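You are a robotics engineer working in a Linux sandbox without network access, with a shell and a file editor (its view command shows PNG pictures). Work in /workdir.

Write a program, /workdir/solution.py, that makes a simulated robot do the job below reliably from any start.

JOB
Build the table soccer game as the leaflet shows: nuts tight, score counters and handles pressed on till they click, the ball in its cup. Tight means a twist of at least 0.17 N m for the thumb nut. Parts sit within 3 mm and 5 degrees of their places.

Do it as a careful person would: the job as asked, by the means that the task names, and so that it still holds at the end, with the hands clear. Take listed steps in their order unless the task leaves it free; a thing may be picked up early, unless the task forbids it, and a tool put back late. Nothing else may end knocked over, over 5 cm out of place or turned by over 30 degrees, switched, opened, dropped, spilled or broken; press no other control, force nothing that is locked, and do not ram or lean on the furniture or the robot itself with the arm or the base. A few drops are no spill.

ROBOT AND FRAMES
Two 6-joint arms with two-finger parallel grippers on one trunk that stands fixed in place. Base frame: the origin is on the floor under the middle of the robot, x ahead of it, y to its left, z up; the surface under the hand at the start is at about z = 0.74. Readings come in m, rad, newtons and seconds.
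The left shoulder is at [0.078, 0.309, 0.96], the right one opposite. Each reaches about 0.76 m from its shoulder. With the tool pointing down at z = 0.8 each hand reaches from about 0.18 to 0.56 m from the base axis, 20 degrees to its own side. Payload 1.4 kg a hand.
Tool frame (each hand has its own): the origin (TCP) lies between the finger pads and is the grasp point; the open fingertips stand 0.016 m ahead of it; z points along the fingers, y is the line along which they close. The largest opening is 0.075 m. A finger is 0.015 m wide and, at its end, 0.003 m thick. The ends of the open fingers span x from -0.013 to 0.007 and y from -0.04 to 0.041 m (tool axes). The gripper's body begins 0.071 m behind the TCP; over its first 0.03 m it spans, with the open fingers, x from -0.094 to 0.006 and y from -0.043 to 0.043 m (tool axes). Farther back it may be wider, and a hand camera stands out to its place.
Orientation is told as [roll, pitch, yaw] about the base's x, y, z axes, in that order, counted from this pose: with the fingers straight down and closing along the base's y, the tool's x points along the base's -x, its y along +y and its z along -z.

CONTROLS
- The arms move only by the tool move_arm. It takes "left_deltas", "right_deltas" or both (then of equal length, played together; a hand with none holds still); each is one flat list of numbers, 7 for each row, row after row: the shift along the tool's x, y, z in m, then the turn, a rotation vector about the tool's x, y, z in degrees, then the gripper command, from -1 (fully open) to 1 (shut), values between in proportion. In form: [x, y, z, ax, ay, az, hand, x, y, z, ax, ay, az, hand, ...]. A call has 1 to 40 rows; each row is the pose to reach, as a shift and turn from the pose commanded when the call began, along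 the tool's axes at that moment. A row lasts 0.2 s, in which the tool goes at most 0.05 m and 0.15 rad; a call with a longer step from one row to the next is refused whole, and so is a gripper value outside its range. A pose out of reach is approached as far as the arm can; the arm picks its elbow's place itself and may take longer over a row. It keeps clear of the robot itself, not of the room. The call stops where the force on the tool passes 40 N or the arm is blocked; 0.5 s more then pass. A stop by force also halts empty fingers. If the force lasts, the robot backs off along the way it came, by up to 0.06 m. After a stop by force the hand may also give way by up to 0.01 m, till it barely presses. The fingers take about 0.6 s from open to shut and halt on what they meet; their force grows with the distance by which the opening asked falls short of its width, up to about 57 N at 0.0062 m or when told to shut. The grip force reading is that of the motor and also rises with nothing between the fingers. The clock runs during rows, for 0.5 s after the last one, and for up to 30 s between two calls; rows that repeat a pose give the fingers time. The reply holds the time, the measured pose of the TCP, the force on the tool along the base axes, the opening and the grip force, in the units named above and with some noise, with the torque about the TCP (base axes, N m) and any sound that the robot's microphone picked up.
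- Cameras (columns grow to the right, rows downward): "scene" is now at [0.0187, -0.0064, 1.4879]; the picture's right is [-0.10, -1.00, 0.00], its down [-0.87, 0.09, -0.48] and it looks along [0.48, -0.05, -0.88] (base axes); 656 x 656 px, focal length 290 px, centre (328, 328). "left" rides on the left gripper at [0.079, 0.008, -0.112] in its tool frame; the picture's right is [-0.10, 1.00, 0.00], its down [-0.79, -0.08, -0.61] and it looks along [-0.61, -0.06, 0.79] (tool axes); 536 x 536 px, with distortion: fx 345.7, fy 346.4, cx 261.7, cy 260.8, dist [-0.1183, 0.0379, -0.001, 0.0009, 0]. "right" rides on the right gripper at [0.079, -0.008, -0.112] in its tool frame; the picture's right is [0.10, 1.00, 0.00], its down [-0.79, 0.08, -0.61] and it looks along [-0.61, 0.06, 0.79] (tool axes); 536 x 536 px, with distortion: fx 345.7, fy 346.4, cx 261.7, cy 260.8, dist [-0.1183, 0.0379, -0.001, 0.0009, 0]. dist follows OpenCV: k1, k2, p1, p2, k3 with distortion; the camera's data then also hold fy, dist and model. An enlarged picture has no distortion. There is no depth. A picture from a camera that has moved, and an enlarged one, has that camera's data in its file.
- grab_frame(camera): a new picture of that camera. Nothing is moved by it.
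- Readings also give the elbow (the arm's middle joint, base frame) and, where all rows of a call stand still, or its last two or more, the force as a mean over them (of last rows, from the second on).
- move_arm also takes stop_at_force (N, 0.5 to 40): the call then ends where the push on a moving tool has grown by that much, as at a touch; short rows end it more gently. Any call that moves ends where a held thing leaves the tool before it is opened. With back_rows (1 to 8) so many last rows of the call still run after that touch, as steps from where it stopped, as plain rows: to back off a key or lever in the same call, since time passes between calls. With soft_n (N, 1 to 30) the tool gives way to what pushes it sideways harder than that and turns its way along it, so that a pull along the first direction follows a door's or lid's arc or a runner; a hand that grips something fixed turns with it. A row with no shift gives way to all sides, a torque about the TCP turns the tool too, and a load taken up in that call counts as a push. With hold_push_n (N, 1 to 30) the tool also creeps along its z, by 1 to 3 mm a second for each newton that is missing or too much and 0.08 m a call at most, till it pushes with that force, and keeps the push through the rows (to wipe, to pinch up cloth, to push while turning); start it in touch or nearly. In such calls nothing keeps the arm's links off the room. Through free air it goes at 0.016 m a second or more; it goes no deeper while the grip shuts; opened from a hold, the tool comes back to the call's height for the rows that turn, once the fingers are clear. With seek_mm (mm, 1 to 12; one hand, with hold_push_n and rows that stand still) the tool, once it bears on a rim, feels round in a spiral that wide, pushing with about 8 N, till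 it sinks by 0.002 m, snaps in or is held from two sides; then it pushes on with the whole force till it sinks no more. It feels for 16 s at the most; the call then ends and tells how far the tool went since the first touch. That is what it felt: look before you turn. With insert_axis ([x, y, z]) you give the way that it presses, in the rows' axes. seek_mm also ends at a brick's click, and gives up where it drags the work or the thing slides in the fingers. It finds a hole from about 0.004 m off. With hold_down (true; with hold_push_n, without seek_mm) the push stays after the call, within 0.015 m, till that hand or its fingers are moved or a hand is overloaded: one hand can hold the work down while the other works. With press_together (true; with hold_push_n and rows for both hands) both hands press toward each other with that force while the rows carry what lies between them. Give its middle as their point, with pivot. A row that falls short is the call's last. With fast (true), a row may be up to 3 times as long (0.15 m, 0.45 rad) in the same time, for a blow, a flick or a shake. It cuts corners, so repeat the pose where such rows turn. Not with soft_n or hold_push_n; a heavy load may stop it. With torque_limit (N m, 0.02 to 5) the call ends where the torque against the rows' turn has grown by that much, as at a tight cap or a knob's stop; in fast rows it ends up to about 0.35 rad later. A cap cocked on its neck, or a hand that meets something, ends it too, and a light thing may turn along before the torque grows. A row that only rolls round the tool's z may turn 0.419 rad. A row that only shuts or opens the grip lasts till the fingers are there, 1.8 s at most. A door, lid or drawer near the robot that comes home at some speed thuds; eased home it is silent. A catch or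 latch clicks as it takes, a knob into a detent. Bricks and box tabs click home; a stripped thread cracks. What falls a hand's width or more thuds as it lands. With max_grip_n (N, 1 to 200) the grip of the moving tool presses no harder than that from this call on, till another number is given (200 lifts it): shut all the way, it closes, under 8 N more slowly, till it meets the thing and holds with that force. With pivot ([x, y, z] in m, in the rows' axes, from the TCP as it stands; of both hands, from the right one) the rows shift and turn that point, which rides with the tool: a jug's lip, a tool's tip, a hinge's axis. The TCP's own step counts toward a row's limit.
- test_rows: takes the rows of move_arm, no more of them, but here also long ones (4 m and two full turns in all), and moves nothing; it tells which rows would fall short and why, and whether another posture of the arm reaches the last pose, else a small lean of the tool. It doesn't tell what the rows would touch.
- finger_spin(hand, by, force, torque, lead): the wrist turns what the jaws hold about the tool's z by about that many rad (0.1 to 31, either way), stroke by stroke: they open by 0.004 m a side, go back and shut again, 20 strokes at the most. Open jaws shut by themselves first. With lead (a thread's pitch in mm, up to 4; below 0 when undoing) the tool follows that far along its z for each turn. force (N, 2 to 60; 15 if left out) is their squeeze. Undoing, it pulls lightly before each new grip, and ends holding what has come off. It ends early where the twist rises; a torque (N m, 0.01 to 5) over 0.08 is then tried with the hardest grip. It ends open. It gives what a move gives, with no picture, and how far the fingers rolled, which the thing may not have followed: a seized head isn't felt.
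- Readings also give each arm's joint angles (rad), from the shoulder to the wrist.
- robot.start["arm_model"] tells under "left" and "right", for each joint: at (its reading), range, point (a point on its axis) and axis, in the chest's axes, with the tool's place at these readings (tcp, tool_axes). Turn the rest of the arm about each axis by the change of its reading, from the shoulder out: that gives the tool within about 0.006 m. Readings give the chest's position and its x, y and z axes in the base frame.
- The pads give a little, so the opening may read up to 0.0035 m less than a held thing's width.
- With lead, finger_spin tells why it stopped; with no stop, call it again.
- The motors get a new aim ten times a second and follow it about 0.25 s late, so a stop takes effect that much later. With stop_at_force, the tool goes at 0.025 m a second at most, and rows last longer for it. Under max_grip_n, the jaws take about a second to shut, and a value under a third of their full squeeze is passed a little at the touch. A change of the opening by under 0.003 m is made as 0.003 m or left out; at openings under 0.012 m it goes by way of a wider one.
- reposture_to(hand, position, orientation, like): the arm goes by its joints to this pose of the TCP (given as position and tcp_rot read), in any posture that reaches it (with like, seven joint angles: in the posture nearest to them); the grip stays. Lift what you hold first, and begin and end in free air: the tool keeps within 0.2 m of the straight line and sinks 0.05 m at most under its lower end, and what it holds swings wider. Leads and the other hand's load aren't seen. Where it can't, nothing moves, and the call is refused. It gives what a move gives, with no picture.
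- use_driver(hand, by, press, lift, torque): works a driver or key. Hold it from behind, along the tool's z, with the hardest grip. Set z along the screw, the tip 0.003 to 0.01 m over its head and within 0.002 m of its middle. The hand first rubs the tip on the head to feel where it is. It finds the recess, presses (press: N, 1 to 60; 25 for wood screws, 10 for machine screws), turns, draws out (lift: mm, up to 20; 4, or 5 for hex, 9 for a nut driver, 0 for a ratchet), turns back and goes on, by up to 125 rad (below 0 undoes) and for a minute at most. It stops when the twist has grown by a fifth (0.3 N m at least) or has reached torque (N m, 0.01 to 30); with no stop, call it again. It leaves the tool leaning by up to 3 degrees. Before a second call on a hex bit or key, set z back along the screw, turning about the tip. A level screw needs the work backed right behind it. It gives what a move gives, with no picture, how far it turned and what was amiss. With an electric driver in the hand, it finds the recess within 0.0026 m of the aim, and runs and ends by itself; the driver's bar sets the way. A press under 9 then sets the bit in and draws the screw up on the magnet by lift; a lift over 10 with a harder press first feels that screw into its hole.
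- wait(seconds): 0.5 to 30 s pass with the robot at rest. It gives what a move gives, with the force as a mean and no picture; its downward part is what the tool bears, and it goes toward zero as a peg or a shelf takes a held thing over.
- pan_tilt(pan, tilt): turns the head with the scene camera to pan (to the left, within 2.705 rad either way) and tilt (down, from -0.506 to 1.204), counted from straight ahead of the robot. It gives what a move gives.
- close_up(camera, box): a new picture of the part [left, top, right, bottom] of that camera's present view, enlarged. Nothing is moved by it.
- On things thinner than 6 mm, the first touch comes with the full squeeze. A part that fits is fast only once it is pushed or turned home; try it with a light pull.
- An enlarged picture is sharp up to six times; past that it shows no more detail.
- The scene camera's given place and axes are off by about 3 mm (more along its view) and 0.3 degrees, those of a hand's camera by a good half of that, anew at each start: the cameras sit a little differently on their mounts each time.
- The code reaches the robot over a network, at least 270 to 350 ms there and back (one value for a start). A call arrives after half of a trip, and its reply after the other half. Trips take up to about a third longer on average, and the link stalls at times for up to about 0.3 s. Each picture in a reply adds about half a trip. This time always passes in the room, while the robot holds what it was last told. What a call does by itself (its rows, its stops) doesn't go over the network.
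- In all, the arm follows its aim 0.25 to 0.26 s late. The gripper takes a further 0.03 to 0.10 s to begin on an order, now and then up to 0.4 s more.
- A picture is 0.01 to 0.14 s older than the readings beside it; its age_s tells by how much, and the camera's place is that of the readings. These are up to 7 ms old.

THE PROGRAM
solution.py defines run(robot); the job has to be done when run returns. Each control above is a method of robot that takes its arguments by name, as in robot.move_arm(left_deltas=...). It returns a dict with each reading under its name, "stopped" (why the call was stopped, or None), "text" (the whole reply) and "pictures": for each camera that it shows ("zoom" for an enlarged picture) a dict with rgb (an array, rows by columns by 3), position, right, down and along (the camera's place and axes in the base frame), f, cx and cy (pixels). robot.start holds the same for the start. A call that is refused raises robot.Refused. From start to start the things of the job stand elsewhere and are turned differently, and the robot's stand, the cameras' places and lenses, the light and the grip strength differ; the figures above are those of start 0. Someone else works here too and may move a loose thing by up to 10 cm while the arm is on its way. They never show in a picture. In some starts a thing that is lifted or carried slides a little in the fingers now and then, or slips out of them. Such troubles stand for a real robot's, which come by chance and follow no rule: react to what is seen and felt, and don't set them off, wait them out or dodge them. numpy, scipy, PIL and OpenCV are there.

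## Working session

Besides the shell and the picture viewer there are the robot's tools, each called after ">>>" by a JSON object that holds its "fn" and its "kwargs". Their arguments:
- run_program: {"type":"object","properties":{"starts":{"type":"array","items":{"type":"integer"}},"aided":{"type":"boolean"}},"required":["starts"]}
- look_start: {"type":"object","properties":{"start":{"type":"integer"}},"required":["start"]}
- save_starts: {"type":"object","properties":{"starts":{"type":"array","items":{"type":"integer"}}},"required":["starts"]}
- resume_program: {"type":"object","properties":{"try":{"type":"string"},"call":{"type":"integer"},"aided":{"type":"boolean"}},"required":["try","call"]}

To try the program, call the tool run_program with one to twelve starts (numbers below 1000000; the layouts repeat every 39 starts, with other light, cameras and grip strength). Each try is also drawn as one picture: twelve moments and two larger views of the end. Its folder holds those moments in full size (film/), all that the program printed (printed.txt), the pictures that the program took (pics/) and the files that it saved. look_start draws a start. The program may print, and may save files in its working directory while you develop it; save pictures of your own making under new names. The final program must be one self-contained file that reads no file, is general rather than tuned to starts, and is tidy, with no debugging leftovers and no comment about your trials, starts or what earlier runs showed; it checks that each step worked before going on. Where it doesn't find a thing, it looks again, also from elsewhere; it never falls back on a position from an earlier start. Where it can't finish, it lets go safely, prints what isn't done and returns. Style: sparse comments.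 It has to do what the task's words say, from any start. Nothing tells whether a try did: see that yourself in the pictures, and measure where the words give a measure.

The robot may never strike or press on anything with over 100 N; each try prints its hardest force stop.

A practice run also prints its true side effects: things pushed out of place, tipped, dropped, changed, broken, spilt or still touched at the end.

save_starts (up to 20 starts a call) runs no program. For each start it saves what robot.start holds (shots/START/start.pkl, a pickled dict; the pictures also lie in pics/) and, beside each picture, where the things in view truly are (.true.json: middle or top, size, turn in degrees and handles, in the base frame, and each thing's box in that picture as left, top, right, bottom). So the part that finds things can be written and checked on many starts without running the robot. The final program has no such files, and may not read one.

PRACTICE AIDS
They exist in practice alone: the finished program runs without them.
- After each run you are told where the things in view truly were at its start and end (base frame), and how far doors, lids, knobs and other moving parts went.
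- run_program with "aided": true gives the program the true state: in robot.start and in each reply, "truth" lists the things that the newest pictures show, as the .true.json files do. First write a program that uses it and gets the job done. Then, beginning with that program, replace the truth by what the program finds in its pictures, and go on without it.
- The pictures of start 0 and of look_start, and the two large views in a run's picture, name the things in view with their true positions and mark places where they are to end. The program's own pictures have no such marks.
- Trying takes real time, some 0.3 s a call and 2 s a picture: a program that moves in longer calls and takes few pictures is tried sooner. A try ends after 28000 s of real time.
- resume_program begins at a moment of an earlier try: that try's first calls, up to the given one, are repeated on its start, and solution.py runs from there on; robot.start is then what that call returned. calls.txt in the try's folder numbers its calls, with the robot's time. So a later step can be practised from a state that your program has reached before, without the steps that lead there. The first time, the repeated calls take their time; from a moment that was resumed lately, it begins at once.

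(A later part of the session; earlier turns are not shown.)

```bash
cd /workdir; ls; ls dev src; wc -l src/*; cat dev/_cfg.py; cat dev/x8.py
```

```text
__pycache__
dev
pics
runs
shots
solution.py
src
start0
dev:
_c9.py
_cfg.py
ba.py
ba2.py
build.py
cal1.py
cal2.py
casefit.py
casefit2.py
ck.py
det.py
dr.sh
dry.py
e1.py
e2.py
e3.py
e4.py
env.py
faces.py
final.py
fric.py
fv.py
go.py
kin0.py
kinfit.py
kinfit0.py
lay.py
layouts.pkl
lf.sh
lg.sh
mont.py
mosaic.py
p_goal.py
p_rod.py
p_small.py
pfit.py
plot.py
pm.py
rec.py
recal.py
rp.py
sights.pkl
sights.py
sub.py
t.py
t2.py
t3.py
t4.py
t5.py
t6.py
t7.py
tq.py
vm.py
vt.py
x0.py
x1.py
x10.py
x2.py
x3.py
x4.py
x5.py
x6.py
x7.py
x8.py
x9.py

src:
a_base.py
a_kin.py
b_solid.py
c_parts.py
c_tints.py
c_types.py
d_fit.py
e_arm.py
f_calib.py
g_find.py
h_scene.py
i_plan.py
j_hands.py
k_job.py
    71 src/a_base.py
    66 src/a_kin.py
    87 src/b_solid.py
    78 src/c_parts.py
    72 src/c_tints.py
   145 src/c_types.py
   210 src/d_fit.py
   335 src/e_arm.py
    80 src/f_calib.py
    84 src/g_find.py
   321 src/h_scene.py
   208 src/i_plan.py
   388 src/j_hands.py
   435 src/k_job.py
  2580 total
CAP, GO_ON = 6000, True
PLANS = {}


# ======================== dev scenarios
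class Cap(BaseException): pass
DROPS = {}
_travel = Scene.travel
def _dropping(self, arm, T, rest=2, alone=True):
    if _TAPE[0].t > CAP: raise Cap()
    load = self.load(arm)
    key = load and next((k for k in DROPS if k in load.kind.name and DROPS[k]), None)
    if key and (DROPS[key][0] == 'table' or norm((T @ load.local - self.case.pose)[:2, 3]) < 0.22):
        where = DROPS[key].pop(0)
        P = np.r_[arm.hand.corners, put(load.local, load.body.corners)]
        if where == 'table':
            W = shifted(arm.pose, 0.03 * unit((T - arm.pose)[:3, 3] * [1, 1, 0]))
        else:
            d = (self.case.pose - T @ load.local)[:3, 3] * [1, 1, 0]
            W = shifted(T, d * min(0.075 / norm(d), 1) + [0, 0.01, 0])
            W = W @ frame(R=turn(Z * 0.25 * np.sign(arm.reading_for(W)[5])))
        _travel(self, arm, arm.lifted(W, max(-self.headroom(W, P), 0)), 0)
        log('TEST DROP', load.kind.name, where, load.pose[:3, 3] * 1000)
        arm.grip(OPEN)
        raise Trouble('test drop')
    return _travel(self, arm, T, rest, alone)
Scene.travel = _dropping


def run(robot):
    robot = Tape(robot)
    S = Job(robot)
    start = int(os.getcwd().split('start')[-1])
    steps, drops, light = PLANS.get(start, (range(8), {}, False))
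    DROPS.update(drops)
    S.steps = [S.steps[i][:1] if light and light != 'flip' and i in (4, 5, 6) else S.steps[i] for i in steps]
    if light == 'weak':
        S.steps[-1] = [handle_seat(r) for r in S.steps[0]]
        S.press = lambda loads, limit: Job.press(S, loads, 10)
    elif light is True: S.screw = S.clamp = S.centre = lambda seat: None
    try:
        S.survey(); checkpoint(S, True)
        if light == 'tip':
            for k, g in enumerate(S.loose_parts(GOAL)):
                placed, _, costs = free_spots(GOAL, S.taken(g)); sel = placed[:, 2, 0] * (1 - 2 * k) > 0.5
                for _ in range(3):
                    hop = route(S.arms, S.room(g), g, (placed[sel], costs[sel]))
                    if hop and g in S.things and S.take(g, hop):
                        S.lay(g, hop.pose, hop.openings[1]); log('TIPPED', g.pose[:3] @ np.diag([1, 1, 1, 1000])); S.recover(g); log('NOW', S.things[-1].pose[:3] @ np.diag([1, 1, 1, 1000])); break
        if light == 'flip':
            for k, g in enumerate(sorted(S.loose_parts(NUT), key=lambda g: abs(g.pose[0, 3] - 0.4))[:3]):
                for _ in range(4):
                    placed, lying, costs = free_spots(NUT, S.taken(g)); sel = np.abs(placed[:, 2, 2]) < 0.1
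                    hop = g in S.things and route(S.arms, S.room(g), g, (placed[sel], costs[sel]), (placed, lying, costs))
                    if hop and S.take(g, hop):
                        S.lay(g, hop.pose, hop.openings[1]); log('TIPPED', g.pose[:3] @ np.diag([1, 1, 1, 1000]))
                        if hop.stop < 0:
                            if k == 0: g.move(g.pose @ frame(R=HALF['x']))
                            else: S.recover(g); log('NOW', S.things[-1].pose[:3] @ np.diag([1, 1, 1, 1000]))
                            break
        for step in S.steps:
            try: S.work_through(step)
            except Exception as e:
                log('GAVE UP', e, '' if isinstance(e, Trouble) else traceback.format_exc()); print('GAVE UP', repr(e)); checkpoint(S)
                if not GO_ON: break
                try: S.regroup()
                except Trouble: pass
        S.finish()
        log('END', [s.name for s in S.seats() if not s.done]); print('not done:', [s.name for s in S.seats() if not s.done])
    except (Exception, Cap):
        log(traceback.format_exc()); print(traceback.format_exc()[-300:]); checkpoint(S)
```

```bash
cd /workdir; cat src/k_job.py
```

```text
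# ---------------------------------------------------------------- the job

class Seat:
    """A part's place in the case, and how far (mm and degrees) the part may be off it.

    The part slides in along the way by the depth; it has entered from the catch on, and may be let go the spare
    short of its place or at one of the offsets. The hand leans no more than the lean there.
    """

    def __init__(self, name, kind, place, yaw, travel, leeway, way=-Z, lean=35, offsets=()):
        self.name, self.kind, self.way, self.lean = name, kind, way, lean
        (self.depth, self.catch, self.spare), self.leeway = np.array(travel) * MM, np.array(leeway, float)
        self.local = frame(np.array(place) * MM + Z * FEET * MM, turn(Z * rad(yaw)))
        offsets = [np.eye(4), *offsets]
        self.ends = np.array([self.local @ D @ S for D in offsets for S in kind.twins])
        self.costs = np.repeat([norm(D[:3, 3]) / 0.003 + norm(rotvec(D[:3, :3])) for D in offsets], len(kind.twins))
        self.standoff = self.depth + (0.037 if kind in (HANDLE, BALL) else 0.01)
        self.thing, self.done, self.shunned = None, False, []

    def fitting(self, arms, T):
        """The ends with the case at a pose, and what it costs to lean, come up to them and press with each grip."""
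        ends, way = T @ self.ends, T[:3, :3] @ self.way
        W = np.tile(ends[:, None] @ self.kind.grasps, (1, len(arms), 1, 1))
        costs = self.costs[:, None] + np.where(tilt_of(W) > self.lean, np.inf, (tilt_of(W) / 35) ** 2)
        costs += efforts(arms, self.kind, frame(-way * self.standoff) @ ends)
        for end, grip in np.argwhere(np.isfinite(costs) & (self.kind in COUNTERS)):
            costs[end, grip] += max(32 - arms[grip // len(self.kind.grasps)].strength(W[end, grip], way), 0) / 8
        return ends, costs

    def strain(self, T):
        """How badly the case stands for this seat at each of these poses."""
        P, (x, y), yaw = T[:, :3] @ self.local[:, 3], T[:, :2, 3].T, np.arctan2(T[:, 1, 0], T[:, 0, 0])
        skew, ahead = wrap(2 * yaw) / 2, T[:, 0, 0] > 0
        aslant = {side: skew - np.arctan2(*(P - base).T[1::-1]) for side, base in BASE.items()}
        if self.kind is HANDLE:
            cost = ((P[:, 0] - 0.375) / 0.115) ** 6 + ((y + 0.04) / 0.04) ** 2 + (skew / rad(3.5) + 0.2) ** 2
        elif self.kind is BALL:
            cost = ((x - np.where(ahead, 0.46, 0.35)) / 0.02) ** 2 + ((y + np.where(ahead, 0.03, 0.24)) / 0.04) ** 2 + (skew / rad(10) - 1.2) ** 2
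        elif self.kind in RODS:
            cost = stretch(T[:, :3, 3], "left", 0.6) + stretch(P, "right", 0.53) + (aslant["right"] / rad(22)) ** 4
        else:
            far, gain = {RAIL: (0.55, 0), NUT: (0.5, 0), GOAL: (0.5, 0.06)}.get(self.kind, (0.5, 0.02))
            cost = np.minimum(*(stretch(P, side, far + gain * np.minimum(aslant[side] ** 2 / 0.25, 1)) for side in BASE))
            cost += np.exp((0.262 - P[:, 0]) / 0.005) * (self.kind in COUNTERS)
        return cost + sum(4 * np.exp(-np.sum((T - S)[:, :2, 3] ** 2, 1) / 0.02 ** 2 - (wrap(yaw - yaw_of(S)) / 0.15) ** 2) for S in self.shunned)


def stretch(P, side, far):
    """How awkward it is for an arm to work at these points."""
    r = norm(P[:, :2] - BASE[side][:2], axis=1)
    return np.exp((r - far) / 0.008) + np.exp((0.19 - r) / 0.01) + np.exp((0.246 - P[:, 0]) / 0.005)


def slot(kind, x, yaw):
    """A rod's place; one picked up lying on its side goes in with its men's feet toward the middle."""
    rolled = frame(R=turn(Y * np.pi / 2 * np.sign(x) * np.cos(rad(yaw))))
    return Seat(kind.name, kind, (x, 0, 50), yaw, (7, 4.5, 2.6), (2.5, 15, 2.5, 2, 60, 2), lean=46, offsets=[rolled])


def handle_seat(rod):
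    """The handle's place with the rod pushed to its stop."""
    x, outward = rod.local[0, 3] / MM, round(rod.local[1, 1])
    seat = Seat(f"handle of the {rod.name}", HANDLE, (x, 146 * outward, 50), 90 - 90 * outward, (20.5, 4, 2), (3, 6, 3, 5, 60, 5), -Y * outward, 10)
    seat.rod = rod
    return seat


def between(A, B, t):
    return frame(A[:3, 3] + t * (B[:3, 3] - A[:3, 3]), A[:3, :3] @ turn(t * rotvec(A[:3, :3].T @ B[:3, :3])))


class Job(Hands):
    def __init__(self, robot):
        super().__init__(robot)
        goals = [Seat("goal", GOAL, (x, 0, 30), yaw, (44, 3.5, 1.5), (3, 2.5, 2.5, 4, 4, 4)) for x, yaw in ((-154.3, 180), (154.3, 0))]
        reds, blues = [slot(RODS[2], -100, 0), slot(RODS[3], 34, 0)], [slot(RODS[0], -34, 180), slot(RODS[1], 100, 180)]
        rails = [Seat("side rail", RAIL, (0, y, 60), 0, (24, 4, 1.5), (2.5, 2.5, 2.5, 5, 1, 1)) for y in (89, -89)]
        nuts = [Seat("thumb nut", NUT, (x, y, 78), 0, (6, 2.8, 2.6), (2.5, 2.5, 4, 8, 8, 360)) for x in (-132, 132) for y in (89, -89)]
        counters = [Seat(kind.name, kind, (x, 0, 55.5), 0, (7, 2.5, 3.5), (2.5, 2.5, 2.5, 3, 5, 3), lean=16) for kind, x in zip(COUNTERS, (-144, 144))]
        cup = Seat("ball", BALL, (*CUP, 43.5), 0, (0, -5, 6), (3, 3, 4, 360, 360, 360), lean=50, offsets=[frame(Z * h * MM) for h in (4, 8, 12, 16)])
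        self.steps = [goals, reds, blues, rails, nuts, counters, [handle_seat(rod) for rod in reds + blues], [cup]]

    def seats(self):
        return [seat for step in self.steps for seat in step]

    def loose_parts(self, kind=None):
        seated = [seat.thing for seat in self.seats()]
        return [t for t in self.things if t not in seated and t.kind in (*LOOSE, *RODS) and kind in (None, t.kind)]

    def build(self):
        self.survey()
        checkpoint(self, True)
        for step in self.steps:
            self.work_through(step)

    def work_through(self, step):
        """Fills a step's seats: of two slots the farther first, else the one that is handiest as the case stands."""
        def urgency(seat):
            if seat.kind in RODS:
                return -put(self.case.pose, seat.local[:3, 3])[0]
            return seat.strain(self.case.pose[None])[0]

        while not all(seat.done for seat in step):
            self.complete(min((seat for seat in step if not seat.done), key=urgency))

    def complete(self, seat):
        for attempt in range(9):
            try:
                if attempt:
                    self.regroup()
                if attempt in (3, 5, 7):
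                    seat.shunned.append(self.case.pose)
                self.bring_case(seat)
                if seat.thing is None:
                    if seat.kind in (*RODS, HANDLE) and attempt < 3:
                        self.clear(distance_from(footprint([(seat.kind.body, self.case.pose @ seat.local)])) < 0.01)
                    self.mount(seat)
                if seat.kind is NUT:
                    self.screw(seat)
                if seat.kind is HANDLE:
                    self.clamp(seat)
                    self.centre(seat)
                seat.done = True
                log("DONE", seat.name)
                checkpoint(self)
                return
            except Trouble as trouble:
                log("TROUBLE", trouble)
                print(f"{seat.name}: {trouble}")
        raise Trouble(f"the {seat.name} could not be fitted")

    # ------------------------------------------------------------ moving the case

    def barred(self, T):
        """The cells that must be free for the case, with all that is on it, to be dragged to a pose and used there."""
        swept = footprint([(CASE.body, between(self.case.pose, T, t)) for t in np.linspace(0, 1, 9)])
        riders = [(seat.kind.body, T @ inv(self.case.pose) @ seat.thing.pose) for seat in self.seats() if seat.thing]
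        return (distance_from(swept | footprint(riders)) < 0.01) | (distance_from(footprint([(CASE.body, T)])) < 0.02)

    def in_the_way(self, barred):
        return [t for t in self.loose_parts() if t.base is None and t.kind is not RING and barred[cells(put(t.pose, t.body.p))].any()]

    def shoving(self, T):
        """For each of these poses, how hard the case would crowd the ring or the rack on its way there."""
        start, costs = self.case.pose, 0
        spots = [(t.pose[:3, 3], 0.028) for t in self.things if t.kind is RING] + [(p, 0.1) for p in self.rack.box()[::2]]
        share = np.linspace(0, 1, 9)[:, None]
        spin = np.exp(-1j * (yaw_of(start) + share * wrap(np.arctan2(T[:, 1, 0], T[:, 0, 0]) - yaw_of(start))))
        for point, margin in spots:
            p = spin * ((point - start[:3, 3] - share[..., None] * (T - start)[:, :3, 3]) @ [1, 1j, 0])
            clear = np.maximum(np.abs(p.real) - 0.176, np.abs(p.imag) - 0.095)
            costs += (np.maximum(np.minimum(margin, clear[0]) - clear.min(0), 0) / 0.003) ** 2
        return costs

    def choose_stand(self, seat):
        """Where the case should stand for a seat, and if it can for later ones: on the table, with little to clear away."""
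        start, inland = self.case.pose, distance_from(~self.table)
        T = np.array([flat(0, 0, yaw + np.pi * (start[0, 0] < 0)) for yaw in rad(range(-42, 43, 3))])
        places = GROUND[84:184:2, 152:320:4].reshape(-1, 1, 3)
        T = np.tile(T, (len(places), 1, 1, 1))
        T[..., :3, 3] = places
        footing = np.min([inland[cells(T @ np.r_[foot * MM, 1])] for foot in box(-130, 130, -75, 75, 0, 0)[0]], 0)
        T, footing = T[footing > 0.003], footing[footing > 0.003]
        costs = seat.strain(T) + sum(np.minimum(other.strain(T) / 1.5, 1) ** 2 for other in self.seats() if not other.done and other is not seat)
        costs += self.shoving(T) + np.exp((0.007 - footing) / 0.003) + 0.5 * ~self.table[cells(T @ seat.local[:, 3])]
        costs += 2 * norm((T - start)[:, :2, 3], axis=1) + 0.6 * norm((T - start)[:, :2, 0], axis=1)
        best = np.inf, start
        order = np.argsort(costs)
        for i in np.r_[order[:100], order[100:1000:5], order[1000:10000:30]]:
            if costs[i] < best[0]:
                clearing = sum({RAIL: 1.5, BALL: 1.2}.get(t.kind, 0.7) + 10 * t.stuck for t in self.in_the_way(self.barred(T[i])))
                best = min(best, (costs[i] + clearing, T[i]), key=lambda offer: offer[0])
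        log("stand", seat.name, round(best[0], 1), best[1][:2, 3] * 1000, round(np.degrees(yaw_of(best[1]))), seat.strain(np.array([start, best[1]])))
        return best[1]

    def bring_case(self, seat):
        case = self.case
        if seat.strain(case.pose[None])[0] < 1.5:
            return
        stand, rise = self.choose_stand(seat), MM
        for _ in range(5):
            off, (now, then) = gap(stand, case.pose), seat.strain(np.array([case.pose, stand]))
            if now < then + 1 or norm(off[:2]) + 0.15 * abs(off[5]) < 0.005:
                return
            self.clear(self.barred(stand) | CRAMPED)
            if self.in_the_way(self.barred(stand)):
                raise Trouble("the way for the case could not be cleared")
            riders = [seat.thing for seat in self.seats()]
            hop = route(self.arms, self.room(case), case, (stand[None], [0]), there=self.room(case, *riders))
            if hop is None:
                raise Trouble("the case cannot be gripped")
            if self.take(case, hop):
                start, off = case.pose, gap(case.pose, stand)
                steps = int(norm(off[:2]) / 0.015 + abs(off[5]) / 0.06) + 1
                poses = [shifted(between(start, stand, t / steps), Z * (rise if t < steps else MM)) @ inv(case.local)
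                         for t in range(1, steps + 1)]
                if not self.haul(hop.arm, poses, 3 * unit((poses[0] - hop.arm.pose)[:3, 3])):
                    rise = 0.009
                case.move(CASE.settled(case.pose))
                self.let_go(hop.arm, hop.openings[1])
            self.find_case()
            log("case off", mmd(gap(stand, case.pose)))

    def removal(self, thing, barred=False):
        """A carry that takes a thing to a free spot, if there is one."""
        placed, _, costs = free_spots(thing.kind, self.taken(thing) | barred)
        return route(self.arms, self.room(thing), thing, (placed, costs + 4 * norm(placed[:, :3, 3] - BASE["right"], axis=1)))

    def set_aside(self, thing, barred=False):
        """Has a go at taking a thing to a free spot. False if there is no way to."""
        hop = self.removal(thing, barred)
        if hop and self.take(thing, hop):
            self.lay(thing, hop.pose, hop.openings[1])
        return hop is not None

    def loosen(self, things, barred=False):
        """Makes one of these things easier to grip, by dragging it or by taking a neighbour away. False if it cannot."""
        around = distance_from(footprint([(thing.body, thing.pose) for thing in things])) < 0.09
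        neighbours = [thing for thing in self.in_the_way(around) if thing not in things]
        return any(self.fetch(thing) for thing in things) or any(self.set_aside(thing, barred | around) for thing in neighbours)

    def clear(self, barred):
        """Takes the loose parts off these cells, as far as it can."""
        for _ in range(30):
            in_way = self.in_the_way(barred)
            if not any(self.set_aside(thing, barred) for thing in in_way) and not self.loosen(in_way, barred):
                break
        for thing in in_way:
            thing.stuck = True

    # ------------------------------------------------------------ putting parts in their places

    def stopovers(self, thing):
        """Where a thing may be set down on its way: a rod in the empty slots, the rest on the table."""
        if thing.kind not in RODS:
            return [], free_spots(thing.kind, self.taken(thing))
        used = [t.local[0, 3] / MM for t in self.things if t.kind in RODS and t.base is self.case and t is not thing]
        slots = [slot(thing.kind, x, yaw) for x in SLOTS for yaw in (0, 180) if all(abs(x - u) > 10 for u in used)]
        slots, placed, costs = zip(*((seat, *end) for seat in slots for end in zip(*seat.fitting(self.arms, self.case.pose))))
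        return slots, (np.array(placed), self.case.pose @ np.array([seat.local for seat in slots]), np.array(costs) + 1)

    def mount(self, seat):
        """Brings a part of the right kind to its seat, in as many carries as it takes."""
        for _ in range(16):
            parts = [thing for thing in self.loose_parts(seat.kind) if thing.doubts < 5]
            parts, offers = parts or [self.hunt(seat.kind, self.case.pose[:3, 3])], []
            for thing in parts:
                slots, stops = self.stopovers(thing)
                hop = route(self.arms, self.room(thing), thing, seat.fitting(self.arms, CASE.settled(self.case.pose)), stops)
                if hop:
                    offers.append((hop, thing, slots))
            if not offers:
                if not self.loosen([thing for thing in parts if (thing.kind not in RODS or not thing.base) and not self.removal(thing)]):
                    seat.shunned.append(self.case.pose)
                    raise Trouble("it cannot be brought to its place")
                continue
            hop, thing, slots = min(offers, key=lambda offer: offer[0].cost + offer[1].doubts)
            if self.fumbles > 2 and thing.base is None and self.fetch(thing):
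                continue
            if not thing.faced:
                self.face(thing)
            elif not self.take(thing, hop):
                continue
            elif hop.stop < 0:
                if self.insert(thing, seat, hop):
                    seat.thing = thing
                    return
            elif slots:
                self.insert(thing, slots[hop.stop], hop)
            else:
                self.lay(thing, hop.pose, hop.openings[1])
        raise Trouble("it does not stay in its place")

    def insert(self, thing, seat, hop):
        """Puts the thing in the hand into a seat and lets go. True if it then shows there."""
        arm, way = hop.arm, self.case.pose[:3, :3] @ seat.way
        local = min(seat.ends, key=lambda local: norm(gap(self.case.pose @ local, hop.pose)))
        before = shifted(self.case.pose @ local @ inv(thing.local), -way * (seat.standoff + 0.002))
        self.travel(arm, arm.lifted(before, 0))
        home = self.enter(thing, seat, local) and self.slide(thing, seat, local)
        if home and seat.kind in COUNTERS:
            home = thing.fast = self.press({arm: way}, min(arm.strength(arm.pose, way), 36))
        if not home and arm.holding():
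            self.misses.append(hop.pose @ hop.grasp)
            thing.faced, thing.doubts = seat.kind not in (GOAL, HANDLE), 1
            arm.glide(arm.lifted(before, 0), 0.3)
            raise Trouble("it did not go in")
        thing.move(thing.pose, self.case)
        self.let_go(arm, hop.openings[1])
        if self.seated(thing, seat, self.sight(arm, thing)) or thing.fast or self.inspect(thing, seat):
            return thing.fast or seat.kind not in COUNTERS
        if not self.locate(thing):
            self.recover(thing)
        return False

    def seated(self, thing, seat, views):
        """Measures a part that should lie in a seat, and tells whether it does."""
        local = min((seat.local @ S for S in seat.kind.twins), key=lambda local: norm(gap(self.case.pose @ local, thing.pose)))
        spread = np.minimum(seat.leeway, 12) * 0.6
        found, *wider = (self.measure(thing, views[::-1], loose(k * spread[:3], k * spread[3:]), self.case.pose @ local) for k in (1, 3))
        found = max(found, *wider, key=lambda fit: fit.score + 0.06 * (fit is found))
        thing.move(found.pose, self.case)
        off = gap(local, thing.local)
        log("seated", seat.name, mmd(off), round(found.score, 2))
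        return found.score > 0.45 and np.all(np.abs(np.r_[off[:3] / MM, np.degrees(off[3:])]) < seat.leeway)

    def inspect(self, thing, seat):
        """Looks at a seat from above."""
        arm = self.overlook(put(self.case.pose, seat.local[:3, 3]), 0.27)[0].arm
        return self.seated(thing, seat, self.sight(arm, thing))

    # ------------------------------------------------------------ nuts and handles

    def screw(self, seat):
        """Turns a nut down stroke by stroke, till the wrist lags by the twist that it meets or the hardest grip slips."""
        nut, home = seat.thing, shifted(seat.local, -Z * 0.006)
        arm, poses = stroke(self.arms, self.room(nut), put(self.case.pose, home[:3, 3]))
        if arm is None:
            raise Trouble("it cannot be turned")
        log("stroke", arm.side, len(poses) * 6, tilt_of(poses[0]).round())
        height, lags, bias, slips = (nut.local - home)[2, 3], [0.6], np.zeros(3), 0
        arm.opening = 0.042
        self.travel(arm, arm.lifted(frame(nut.pose[:3, 3]) @ poses[0], 0.025))
        for count in range(1100 // len(poses)):
            W = frame(put(self.case.pose, home[:3, 3] + Z * np.clip(height, 0, 0.006))) @ poses
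            if count:
                back = np.array([arm.reading_for(shifted(T, Z * 0.007)) for T in W])
                arm.follow(arm.paced([arm.q, *back[norm(back - arm.q, axis=1).argmin()::-1]], 2.4), rest=0, fast=True)
            for _ in range(3):
                arm.peck(shifted(W[0], -bias), -Z)
                miss = (arm.pose - W[0])[:3, 3]
                bias += 0.7 * np.clip(miss, -0.004, 0.004)
                if norm(miss) < 0.0018:
                    break
            twist, slipped = arm.twist([arm.reading_for(T) for T in W], -2 * Z * (height > 0.0035), lags)
            found = self.measure(nut, self.sight(arm, nut)[::-1], loose([1, 1, 2], [1, 1, 0]), self.case.pose @ shifted(home, Z * height))
            nut.move(found.pose, self.case)
            height = (nut.local - home)[2, 3]
            log("  stroke", count, "miss", miss * 1000, "twist %.2f slipped %d height %.1f score %.2f" % (twist, slipped, height * 1000, found.score))
            if found.score < 0.4 and slipped:
                seat.thing = None
                raise Trouble("it came off")
            slips += (slipped or twist > 0.17) and height < 0.003
            if twist > TIGHT and height < 0.003 or slips > 5:
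                return
        if twist < 0.1 and height < 0.003 and not slipped:
            self.overturn(seat)
        raise Trouble("it does not get tight")

    def overturn(self, seat):
        """Takes off a nut that spins on the rail, as it does upside down, and stands it on its rim."""
        nut, seat.thing = seat.thing, None
        upended = nut.pose @ frame(R=HALF["x"])
        for S in NUT.twins:
            nut.move(upended @ S, self.case)
            if self.set_aside(nut):
                return

    def clamp(self, seat):
        """Squeezes a handle onto its rod between the shut fingers of both hands."""
        if seat.thing.fast:
            return
        rod, x, outward = seat.rod.thing, seat.local[0, 3], -seat.way[1]
        rod.move(self.case.pose @ shifted(seat.rod.local, seat.way * 0.012), self.case)
        faces = [((x, -0.098 * outward, 0.0645), -seat.way, -0.12), (put(seat.thing.local, Y * 0.031), seat.way, 0.02)]
        loads, limit = {}, 38
        for point, way, slope in faces:
            way = self.case.pose[:3, :3] @ way
            arm = self.left if way[1] < 0 else self.right
            T, force = poke(arm, self.room(), put(self.case.pose, point), way)
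            if T is None:
                raise Trouble("it cannot be pressed")
            local, bias = inv(self.case.pose) @ T, np.zeros(3)
            arm.opening = 0
            self.travel(arm, shifted(T, -0.02 * way), alone=not loads)
            self.sight(arm, seat.thing)
            for _ in range(5):
                T = shifted(self.case.pose @ local, -0.003 * way)
                arm.peck(shifted(T, -bias), way)
                miss = (arm.pose - T)[:3, 3]
                bias += 0.8 * miss
                log("  poke", arm.side, round(force), miss * 1000)
                if norm(miss) < 0.002:
                    break
            loads[arm], limit = unit(way + Z * slope), min(limit, force)
        seat.thing.fast = self.press(loads, limit)
        for arm, way in loads.items():
            arm.glide(shifted(arm.pose, -0.015 * way), 0.4, rest=0)
            self.let_go(arm, 0)
        self.find_case()
        if not seat.thing.fast:
            raise Trouble("it did not click")

    def centre(self, seat):
        """Draws a rod back to the middle by its handle, which also shows that the handle holds."""
        handle, rod = seat.thing, seat.rod.thing
        for _ in range(5):
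            handle.move(rod.pose @ frame(Y * 0.1575), rod)
            if abs(rod.local[1, 3]) < 0.0025:
                return
            shift = -rod.local[1, 3] * self.case.pose[:3, 1]
            hop = route(self.arms, self.room(handle), handle, (shifted(handle.pose, shift)[None], [0]))
            if hop and self.take(handle, hop):
                self.haul(hop.arm, [shifted(hop.arm.pose, shift * share) for share in (0.6, 1)], unit(shift))
                handle.move(handle.pose, self.case)
                self.let_go(hop.arm, hop.openings[1])
            self.inspect(rod, seat.rod)

    def finish(self):
        """Sets down what the hands hold, and takes them out of the way."""
        for arm in sorted(self.arms, key=lambda arm: self.load(arm) is None):
            try:
                if self.load(arm) and arm.holding():
                    self.put_down(self.load(arm))
            except Trouble:
                arm.glide(shifted(arm.pose, Z * (TABLE - self.load(arm).box()[:, 2].min())), 0.3, stop_at_force=8)
            if self.load(arm):
                self.things.remove(self.load(arm))
            try:
                self.let_go(arm, arm.opening or OPEN)
                self.park(arm)
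            except Trouble as trouble:
                print(f"The {arm.side} arm could not be parked: {trouble}")


def run(robot):
    job = Job(robot)
    try:
        job.build()
    except Trouble as trouble:
        print(f"Stopped, as {trouble}.")
    job.finish()
    missing = [seat.name for seat in job.seats() if not seat.done]
    print("Not done: " + ", ".join(missing) if missing else "The game is built.")
```

```bash
cd /workdir; cat > dev/_cfg.py <<'E'
CAP, GO_ON = 6000, True
PLANS = {79: ((3,4), {}, 'flip'), 80: ((3,4), {}, 'flip')}
E
python3 dev/build.py rec ck _cfg x8; python3 -m py_compile solution.py && wc -l solution.py; python3 -m pyflakes solution.py 2>/dev/null | head; cat src/j_hands.py; rm -rf /tmp/src_049; cp -r src /tmp/src_049
```

```text
2741 lines
2741 solution.py
# ---------------------------------------------------------------- handling things

def hollow(kind, view, T, end, others):
    """Whether the goal's side or the handle's end that faces the camera is the open one; None if that is unclear."""
    if kind is GOAL:
        P = np.array([(15 * end, y, z) for y in range(-16, 17, 2) for z in range(-18, -3)]) * MM
    else:
        P = np.array([(x / 2, 31 * end, z / 2) for x in range(-12, 13) for z in range(-12, 13)]) * MM
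    if view.shows(put(T, P), others).mean() < 0.9:
        return None
    colours = view.sample(view.pixels(put(T, P)))
    if kind is GOAL:
        rg, gb, light = ratios(colours)
        return np.median(rg + gb) > 0.2 * np.percentile(light, 90) / np.percentile(light, 20)
    grey = cv2.GaussianBlur(colours.mean(-1).reshape(25, 25), (0, 0), 1.5).ravel() + 1
    darkest = grey[norm(P[:, ::2], axis=1) < 0.004].min() / np.median(grey)
    return None if 0.62 < darkest < 0.82 else darkest < 0.82


class Hands(Scene):
    """Finding, taking, carrying and setting down."""

    fumbles = 0

    def taken(self, *but):
        return footprint(self.bodies(*but)) | ~self.table | (self.heights > 0)

    def measure(self, thing, views, spread, T=None):
        """Fits a thing's pose. Its apparent size, which blur and shadows falsify, counts for little."""
        T = thing.pose if T is None else T
        ray = T[:3, :3].T @ (T[:3, 3] - views[0].pose[:3, 3]) * 0.35 * MM / thing.kind.radius
        wide = spread + np.pad(np.outer(ray, ray), (0, 3))
        others = self.bodies(thing)
        found = fit(views, thing.body, T, wide, others, thing.kind.tint, 0.4)
        likeness, found.shown = views[0].likeness(thing.kind, found.pose, others)
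        in_shade = thing.kind in RODS and thing.base in self.arms
        found.score = np.sqrt(found.edges * max(likeness, 0.6 * in_shade))
        found.pose = nudge(T, spread @ np.linalg.solve(wide, gap(T, found.pose)))
        log("  fit", thing.kind.name, mmd(gap(T, found.pose)), round(found.score, 2), '=', round(found.edges, 2), round(likeness, 2), round(found.count))
        return found

    def check(self, thing, views):
        """Whether a thing at rest shows about where it should; its pose is then corrected."""
        racked = thing.kind in RODS and thing.base is not None and thing.pose[2, 2] > 0.7
        for mm in (2.5, 8):
            spread = thing.kind.spread(thing.pose, mm, mm * min(0.04 / thing.kind.radius, 1), 1.2)
            found = self.measure(thing, views, spread + racked * loose(0, [0, 2 * mm, 0]))
            if found.score > max(0.58 - 0.08 * thing.doubts, 0.42):
                roll = gap(thing.pose, found.pose)[4] * racked
                thing.move(nudge(found.pose, [0, 0, 0, 0, -roll, 0]), thing.base)
                if found.score > 0.8:
                    thing.doubts = min(thing.doubts, 2)
                return True
        self.ghosts.append((thing.kind, thing.pose[:3, 3]))
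        return False

    def hunt(self, kind, around):
        """Searches ever farther from a point for a thing of this kind that is not yet known."""
        def belief(offer):
            return offer[0] * 0.4 ** sum(k is kind and norm(offer[1].pose[:3, 3] - place) < 0.015 for k, place in self.ghosts)

        views = []
        for radius, least in ((0.04, 0.25), (0.12, 0.2), (0.28, 0.17), (1.5, 0.12), (1.5, 0.02)):
            wanted = (norm(CELLS - around[:2], axis=2) < radius + kind.radius) & (distance_from(self.table) < 0.02) & (REACH < 0.8)
            bases = [(base, floors) for base, floors in ((self.case, (0.015, 0.025, 0.06, 0.07)), (self.rack, (0.01, 0.05)))
                     if (wanted & footprint([(base.body, base.pose)])).any()]
            for rank, arm in enumerate(self.nearest(around)):
                new = list(self.sweep(arm, wanted, 10, views, 0.25 if radius + kind.radius < 0.1 else 0.31))
                views += new
                if not views or rank and not new:
                    continue
                offers = [offer for base, floors in [(None, (0.0,)), *bases] for offer in self.candidates(
                    Chart(views, self.bodies(), base), kind, 4 if base else 12, ~wanted | (self.heights > 0), floors=floors)]
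                for offer in sorted(offers, key=belief, reverse=True)[:6]:
                    thing = offer[1]
                    log("  offer", kind.name, thing.pose[:3, 3] * 1000, round(np.degrees(yaw_of(thing.pose))), round(offer[0], 2), round(belief(offer), 2), bool(thing.base))
                    if belief(offer) > least and norm(thing.pose[:2, 3] - around[:2]) < radius + 0.015:
                        self.things.append(thing)
                        if thing.base is None and belief(offer) > 0.3 or self.locate(thing):
                            log("found", kind.name, thing.pose[:3, 3] * 1000, round(np.degrees(yaw_of(thing.pose))), round(offer[0], 2))
                            return thing
                        self.things.remove(thing)
                        self.ghosts += [(kind, thing.pose[:3, 3])] * 2
        raise Trouble(f"a {kind.name} was not found")

    def locate(self, thing):
        """Measures from two sides a thing that may lie at any height and slant. False if it does not show."""
        views = self.overlook(thing.pose[:3, 3], 0.24, 2)
        found = self.measure(thing, views, thing.kind.spread(thing.pose, 6, 4, *(8, 8) * bool(thing.base)))
        if found.score > 0.5:
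            thing.move(found.pose, thing.base)
        return found.score > 0.5 and not thing.buried()

    def recover(self, thing):
        """Forgets a thing that is not where it was thought to be, and finds it again."""
        if thing is not self.case and not thing.fast:
            self.things.remove(thing)
            self.hunt(thing.kind, thing.pose[:3, 3]).doubts = thing.doubts + 1

    def find_case(self):
        case = self.case
        for distance in (0.3, 0.4, 0.45):
            views = self.overlook(case.pose[:3, 3], distance)
            best = self.measure(case, views, CASE.spread(case.pose, 8, 4))
            if best.score < 0.72:
                best = max(best, find_landmark(views[0], CASE), key=lambda found: found.score)
            if best.score > 0.55:
                return case.move(CASE.settled(best.pose))
        raise Trouble("the case was not found")

    def face(self, thing):
        """Looks from the side to learn which way round a goal or a handle lies."""
        axis, middle, room = int(thing.kind is HANDLE), thing.pose[:3, 3], self.room()
        if abs(thing.pose[2, axis]) > 0.7:
            thing.faced = True
            return
        yaws = np.degrees(np.arctan2(*thing.pose[1::-1, axis])) + np.array([0, -20, 20, -40, 40])
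        offers = [(arm, T) for distance in (0.22, 0.3) for arm in self.nearest(middle)
                  for T in arm.viewpoints(middle, distance, (45, 55), np.r_[yaws, yaws + 180])]
        offers = ((arm, T) for arm, T in offers if room.around(hand_at(75), T) > 0.015 and self.headroom(T, hand_at(75).corners) > -0.07)
        for arm, T in itertools.islice(offers, 0, 30, 5):
            arm.opening = OPEN
            self.travel(arm, T)
            view = self.look(arm, thing.box(0.015))
            if not self.check(thing, [view]):
                break
            end = np.sign(put(inv(thing.pose), view.pose[:3, 3])[axis])
            opened = hollow(thing.kind, view, thing.pose, end, self.bodies(thing))
            log("  face", thing.kind.name, end, opened)
            if opened is not None:
                thing.move(thing.pose @ frame(R=HALF["z"]) if opened == (end > 0) else thing.pose, thing.base)
                thing.faced = True
                return
        self.recover(thing)

    def approach(self, arm, thing, W):
        """Takes the open hand over a pose at a thing. False if the thing does not show there; it is then searched for."""
        arm.opening, room = OPEN, self.room()
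        poses = [arm.lifted(W, rise) for rise in (0.06, 0.08, 0.1)]
        self.travel(arm, next((T for T in poses if room.around(hand_at(75), T) > 0.006), poses[-1]))
        if self.check(thing, [self.look(arm, thing.box(0.02))]):
            return True
        self.misses.append(W)
        self.recover(thing)
        return False

    def descend(self, arm, thing, grasp, rise, play):
        """Lines the fingers up over a pose on a thing, to within a play along the tool's axes, and lowers them to it."""
        arm.follow(arm.paced(arm.shaft(shifted(thing.pose @ grasp, Z * (rise + 0.009)), arm.pose)[::-1], 0.7), rest=0)
        bias = np.zeros(3)
        for _ in range(6):
            W = shifted(thing.pose @ grasp, Z * rise)
            arm.peck(shifted(W, -bias), -Z)
            bias += 0.8 * (arm.pose - W)[:3, 3]
            self.check(thing, [self.look(arm, thing.box(0.01))])
            miss = gap(shifted(thing.pose @ grasp, Z * rise), arm.pose)
            log("  hover", mmd(miss))
            if np.all(np.abs(miss[:3]) < play):
                break
        arm.peck(shifted(thing.pose @ grasp, Z * rise - bias), -Z, rise)
        return thing.pose @ grasp

    def take(self, thing, hop):
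        """Grips a thing. False if it lay elsewhere than thought, so that the grip has to be chosen anew."""
        arm, planned = hop.arm, thing.pose
        if not self.approach(arm, thing, planned @ hop.grasp):
            return False
        if norm(thing.box() - put(planned, put(inv(thing.pose), thing.box())), axis=1).max() > 0.008:
            return False
        arm.grip(hop.openings[0])
        rise = put(thing.pose, thing.body.corners)[:, 2].max() + 0.003 - put(thing.pose @ hop.grasp, hand_at(75).corners)[:, 2].min()
        W = self.descend(arm, thing, hop.grasp, max(rise, 0.008), (0.0035, max((arm.opening - hop.width) / 2 - 0.002, 0.0008), 0.0035))
        log("  at grasp", mmd(gap(W, arm.pose)))
        if 0.0012 < -gap(W, arm.pose)[2] < 0.006:
            arm.ramp(arm.aim + arm.reading_for(W) - arm.q)
            log("  at grasp again", mmd(gap(W, arm.pose)))
        if arm.pose[2, 3] - W[2, 3] < 0.004:
            arm.shut(max_grip_n=thing.kind.squeeze)
            log("  width", arm.width * 1000, hop.width * 1000, mmd(gap(W, arm.pose)))
            if hop.width - 0.005 < arm.width < hop.width + 0.0035:
                slid = gap(np.eye(4), inv(arm.pose) @ W) * [1, 0, 1, 0, 1, 0]
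                thing.move(arm.pose @ nudge(np.eye(4), slid) @ inv(hop.grasp), arm)
                thing.gripped, thing.rested, thing.doubts, self.fumbles = thing.local, planned, 0, 0
                return True
        thing.doubts += 1
        self.fumbles += 1
        self.misses.append(W)
        self.let_go(arm, hop.openings[0])
        if thing.base is None:
            self.recover(thing)
        return False

    def let_go(self, arm, opening):
        arm.relax()
        arm.grip(opening)
        arm.glide(arm.lifted(arm.pose, 0.035), 0.4, rest=0)

    def feel(self, thing, views):
        """Measures how a thing sits in the hand."""
        arm = thing.base
        pinch = inv(thing.gripped) @ frame(PAD)
        J = np.kron(np.eye(2), pinch[:3, :3])
        J[:3, 3:] = np.cross(np.eye(3), pinch[:3, 3]) @ pinch[:3, :3]
        near, far = (J @ loose([mm, 1, mm], [0.7, degrees, 1]) @ J.T for mm, degrees in ((1.5, 1.5), (5, 6)))
        found = self.measure(thing, views, near, arm.pose @ thing.gripped)
        if found.score < 0.7:
            slipped = self.measure(thing, views, far)
            if slipped.score > found.score + 0.06:
                found, thing.gripped = slipped, inv(arm.pose) @ slipped.pose
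        if found.score > 0.45:
            thing.move(found.pose, arm)

    def lay(self, thing, pose, opening):
        arm = thing.base
        self.travel(arm, arm.lifted(pose @ inv(thing.local), 0.02))
        if arm.width < 0.002:
            raise Trouble(f"the {thing.kind.name} was dropped")
        self.feel(thing, [self.look(arm, thing.box(0.005))])
        arm.glide(shifted(pose @ inv(thing.local), -Z * 0.003), 0.25, free=False)
        log("  laid", mmd(gap(pose, thing.pose)))
        thing.move(thing.kind.settled(thing.pose))
        thing.faced &= thing.kind is not GOAL or thing.pose[2, :3] @ thing.rested[2, :3] > 0.7
        self.let_go(arm, opening)

    def put_down(self, thing):
        """Lays the thing in a hand on a free spot nearby, as low as the fingers allow."""
        arm, room = thing.base, self.room(thing)
        placed, _, costs = free_spots(thing.kind, self.taken(thing))
        rises = np.maximum(-underside(placed @ inv(thing.local), arm.hand), 0)
        placed[:, 2, 3] += rises
        W = placed @ inv(thing.local)
        costs = costs + tilt_of(W) / 20 + 3 * norm((W - arm.pose)[:, :3, 3], axis=1) + 300 * rises
        for i in np.argsort(costs):
            if arm.handy(W[i], 0.05):
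                opening = widest(room, W[i], arm.width)[0]
                if opening:
                    return self.lay(thing, placed[i], opening)
        raise Trouble(f"there is no room for the {thing.kind.name}")

    def regroup(self):
        """Frees the hands after a mishap, and looks for what may have moved."""
        for arm in self.arms:
            if self.load(arm) is None and self.headroom(arm.pose, arm.hand.corners) < -0.01:
                self.let_go(arm, arm.opening)
        for arm in self.arms:
            thing = self.load(arm)
            if thing and arm.holding():
                self.put_down(thing)
            elif thing:
                self.recover(thing)
        for thing in self.things:
            thing.doubts = min(thing.doubts, 3)
        self.find_case()

    def haul(self, arm, poses, force):
        """Drags what the hand grips, and adds what the load holds back to the commands. False if it sticks."""
        arm.ramp(arm.aim + arm.effort(arm.q, force))
        for step, T in enumerate(poses + poses[-1:] * 5):
            moved = arm.ramp(arm.reading_for(T) + arm.aim - arm.q, 3)
            miss = norm((arm.pose - T)[:2, 3]) if moved else np.inf
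            if miss > 0.028 or step > len(poses) and miss < 0.004:
                break
        arm.relax()
        return miss < 0.008

    def fetch(self, thing):
        """Drags a thing that no hand can grip where it lies, or finds that it lies elsewhere. False if neither."""
        self.fumbles = 0
        fixed = footprint([(t.body, t.pose) for t in self.things if t.kind in (CASE, RACK, RING)]) | (distance_from(self.table) > 0.02)
        plan = thing.kind is not BALL and not thing.base and tow(self.arms, self.room(thing), thing, fixed, self.taken(thing))
        if not plan:
            shows = self.check(thing, self.overlook(thing.pose[:3, 3], 0.24, 2))
            if not shows:
                self.recover(thing)
            return not shows
        (arm, W, shift), planned = plan, thing.pose
        log("tow", thing.kind.name, arm.side, W[:3, 3] * 1000, tilt_of(W).round(), shift * 1000)
        if not self.approach(arm, thing, W):
            return True
        self.misses.append(W)
        arm.grip(0)
        W = self.descend(arm, thing, inv(thing.pose) @ shifted(W, (thing.pose - planned)[:3, 3]), 0.005, 0.002)
        aims = arm.bear(arm.line(W, shifted(W, shift), 0.2), 2 * unit(shift) - 5 * Z)
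        if arm.ramp(aims[0], 6):
            arm.send(aims + aims[-1:])
            thing.move(shifted(thing.pose, (arm.pose - W)[:3, 3] * [1, 1, 0]))
        log("  towed", mmd(gap(shifted(W, shift), arm.pose)))
        self.let_go(arm, 0)
        self.recover(thing)
        return True

    # ------------------------------------------------------------ fitting parts into the case

    def sight(self, arm, thing):
        """Measures the case, and a thing in the hand, in the same pictures."""
        views = [self.look(arm), self.look(arm, thing.box(0.02))]
        for mm in (1.5, 8):
            found = self.measure(self.case, views, loose(mm, [0.4, 0.4, mm / 3]))
            if found.score > 0.72:
                self.case.move(found.pose)
                break
        if found.score < 0.4 and found.shown > 0.25 or found.edges < 0.5 and found.count > 25:
            raise Trouble("the case is not where it was")
        if thing.base is arm and arm.width > 0.002:
            self.feel(thing, views[::-1])
        return views

    def enter(self, thing, seat, local):
        """Lines the thing in the hand up with a seat, and pecks at it till it has found its way in."""
        def peck(aside, depth):
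            W = shifted(self.case.pose @ local, aside) @ inv(thing.local)
            arm.peck(frame(W[:3, 3] - bias[0], turn(-bias[1]) @ W[:3, :3]), way, depth)
            miss, twist = (arm.pose - W)[:3, 3], rotvec(arm.pose[:3, :3] @ W[:3, :3].T)
            bias[:] += 0.3 * np.array([miss - way * (miss @ way), way * (twist @ way)]) if depth else 0.7 * np.array([miss, twist])
            self.sight(arm, thing)
            off = (thing.pose - self.case.pose @ local)[:3, 3]
            log("  peck", round(depth * 1000), "sunk", round((off @ way + seat.depth) * 1000, 1), "track", miss * 1000, "off", mmd(gap(self.case.pose @ local, thing.pose)))
            return off @ way + seat.depth, norm((off - way * (off @ way)) @ (self.case.pose @ seat.local)[:3, :3] / seat.leeway[:3] / MM)

        def hopeless():
            return arm.width < 0.002 or arm.slack(self.case.pose @ local @ inv(thing.local)) < 0

        arm, bias, way = thing.base, np.zeros((2, 3)), self.case.pose[:3, :3] @ seat.way
        self.sight(arm, thing)
        for _ in range(3):
            if hopeless() or peck(-way * (seat.depth + 0.003), 0)[1] < 0.8:
                break
        tries = 0
        for _ in range(16):
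            if hopeless():
                return False
            aside = MM * np.sqrt(max(tries - 2, 0)) * 0.9 * turn(way * 2.4 * tries) @ self.case.pose[:3, 0]
            sunk, astray = peck(aside - way * seat.depth, max(seat.catch, -MM) + 0.004)
            if sunk > seat.catch and astray < (2 if seat.depth else 1.2):
                return True
            tries += 1
            if seat.kind is NUT and -0.006 < sunk < -0.0015:
                # It met the post early, so it hangs lower in the fingers than it seems to.
                lower = frame(-sunk * way @ arm.pose[:3, :3])
                thing.local, thing.gripped, tries = lower @ thing.local, lower @ thing.gripped, min(tries, 2)
        return False

    def slide(self, thing, seat, local):
        """Slides the thing in the hand on to its place, and shakes it where it sticks. False if it stays stuck."""
        arm, bias, way = thing.base, np.zeros(3), self.case.pose[:3, :3] @ seat.way
        for attempt in range(6):
            miss = (thing.pose - self.case.pose @ local)[:3, 3]
            log("  slide", round(-miss @ way * 1000, 1), mmd(gap(self.case.pose @ local, thing.pose)))
            home = -miss @ way < seat.spare + 0.0003 * (attempt - 1)
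            if home or attempt == 5 or arm.width < 0.002:
                return home
            bias += 0.7 * (miss - way * (miss @ way)) * (attempt > 0)
            W = self.case.pose @ local @ inv(thing.local)
            back = np.clip(seat.depth + miss @ way - seat.catch, 0, 0.005)
            eased = [shifted(W, way * (miss @ way - back) - bias)] * (attempt > 1)
            poses = [arm.pose, *eased, shifted(W, -bias)]
            aims = arm.leading([q for A, B in zip(poses, poses[1:]) for q in arm.line(A, B, 0.12)])
            push = arm.effort(arm.q, way * (attempt + 1) * (0.7 - 0.6 * way[2]))
            shake = [RUN_UP * 0.3 * attempt * np.array([1, 0, 0, 0, 1, 1]) * s for s in (1, 1, -1, -1, 1, 1, -1, -1, 0) if attempt > 1]
            arm.send(aims + [aims[-1] + push + s for s in shake + [0, 0]])
            if (W - arm.pose)[:3, 3] @ way > seat.spare:
                self.sight(arm, thing)

    def press(self, loads, limit):
        """Pushes ever harder with each arm along its way, up to a limit. True once something clicks."""
        starts, first, ways = {arm: arm.pose for arm in loads}, next(iter(loads)), np.array(list(loads.values()))
        clicks, leads = first.clicks, {arm: np.clip(arm.aim - arm.q, -1.2 * RUN_UP, 1.2 * RUN_UP) for arm in loads}
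        for force in np.r_[1, 2, 4, np.arange(6, limit, 3), limit, limit]:
            moved = np.array([(arm.strained - starts[arm])[:3, 3] for arm in loads])
            along = np.sum(moved * ways, 1, keepdims=True)
            astray = moved - ways * along
            if first.clicks > clicks or norm(astray, axis=1).max() > 0.01 or np.abs(along).max() > 0.03:
                break
            postures = {arm: arm.reading_for(shifted(starts[arm], shift)) for arm, shift in zip(loads, ways * along.mean() - astray)}
            aims = {arm: q + leads[arm] + arm.effort(q, loads[arm] * force) for arm, q in postures.items()}
            rows = 2 + int(max(np.abs(aim - arm.aim).max() for arm, aim in aims.items()) / 0.03)
            if not drive({arm: [*np.linspace(arm.aim, aim, rows + 1)[1:], aim] for arm, aim in aims.items()}):
                break
            log("  press", round(force, 1), [((arm.strained - starts[arm])[:3, 3] * 1000, arm.reply[arm.side + "_contact_force"]) for arm in loads])
        else:
            if first.clicks == clicks and limit < 30:
                drive({arm: [arm.aim] * 15 for arm in loads}, hold_push_n=30, press_together=len(loads) > 1)
                log("  held", [((arm.strained - starts[arm])[:3, 3] * 1000, arm.reply[arm.side + "_contact_force"]) for arm in loads], first.reply["text"][:300])
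                for arm in loads:
                    arm.anchor()
        drive({arm: list(np.linspace(arm.aim, arm.q, 7)[1:]) for arm in loads})
        return first.clicks > clicks
```

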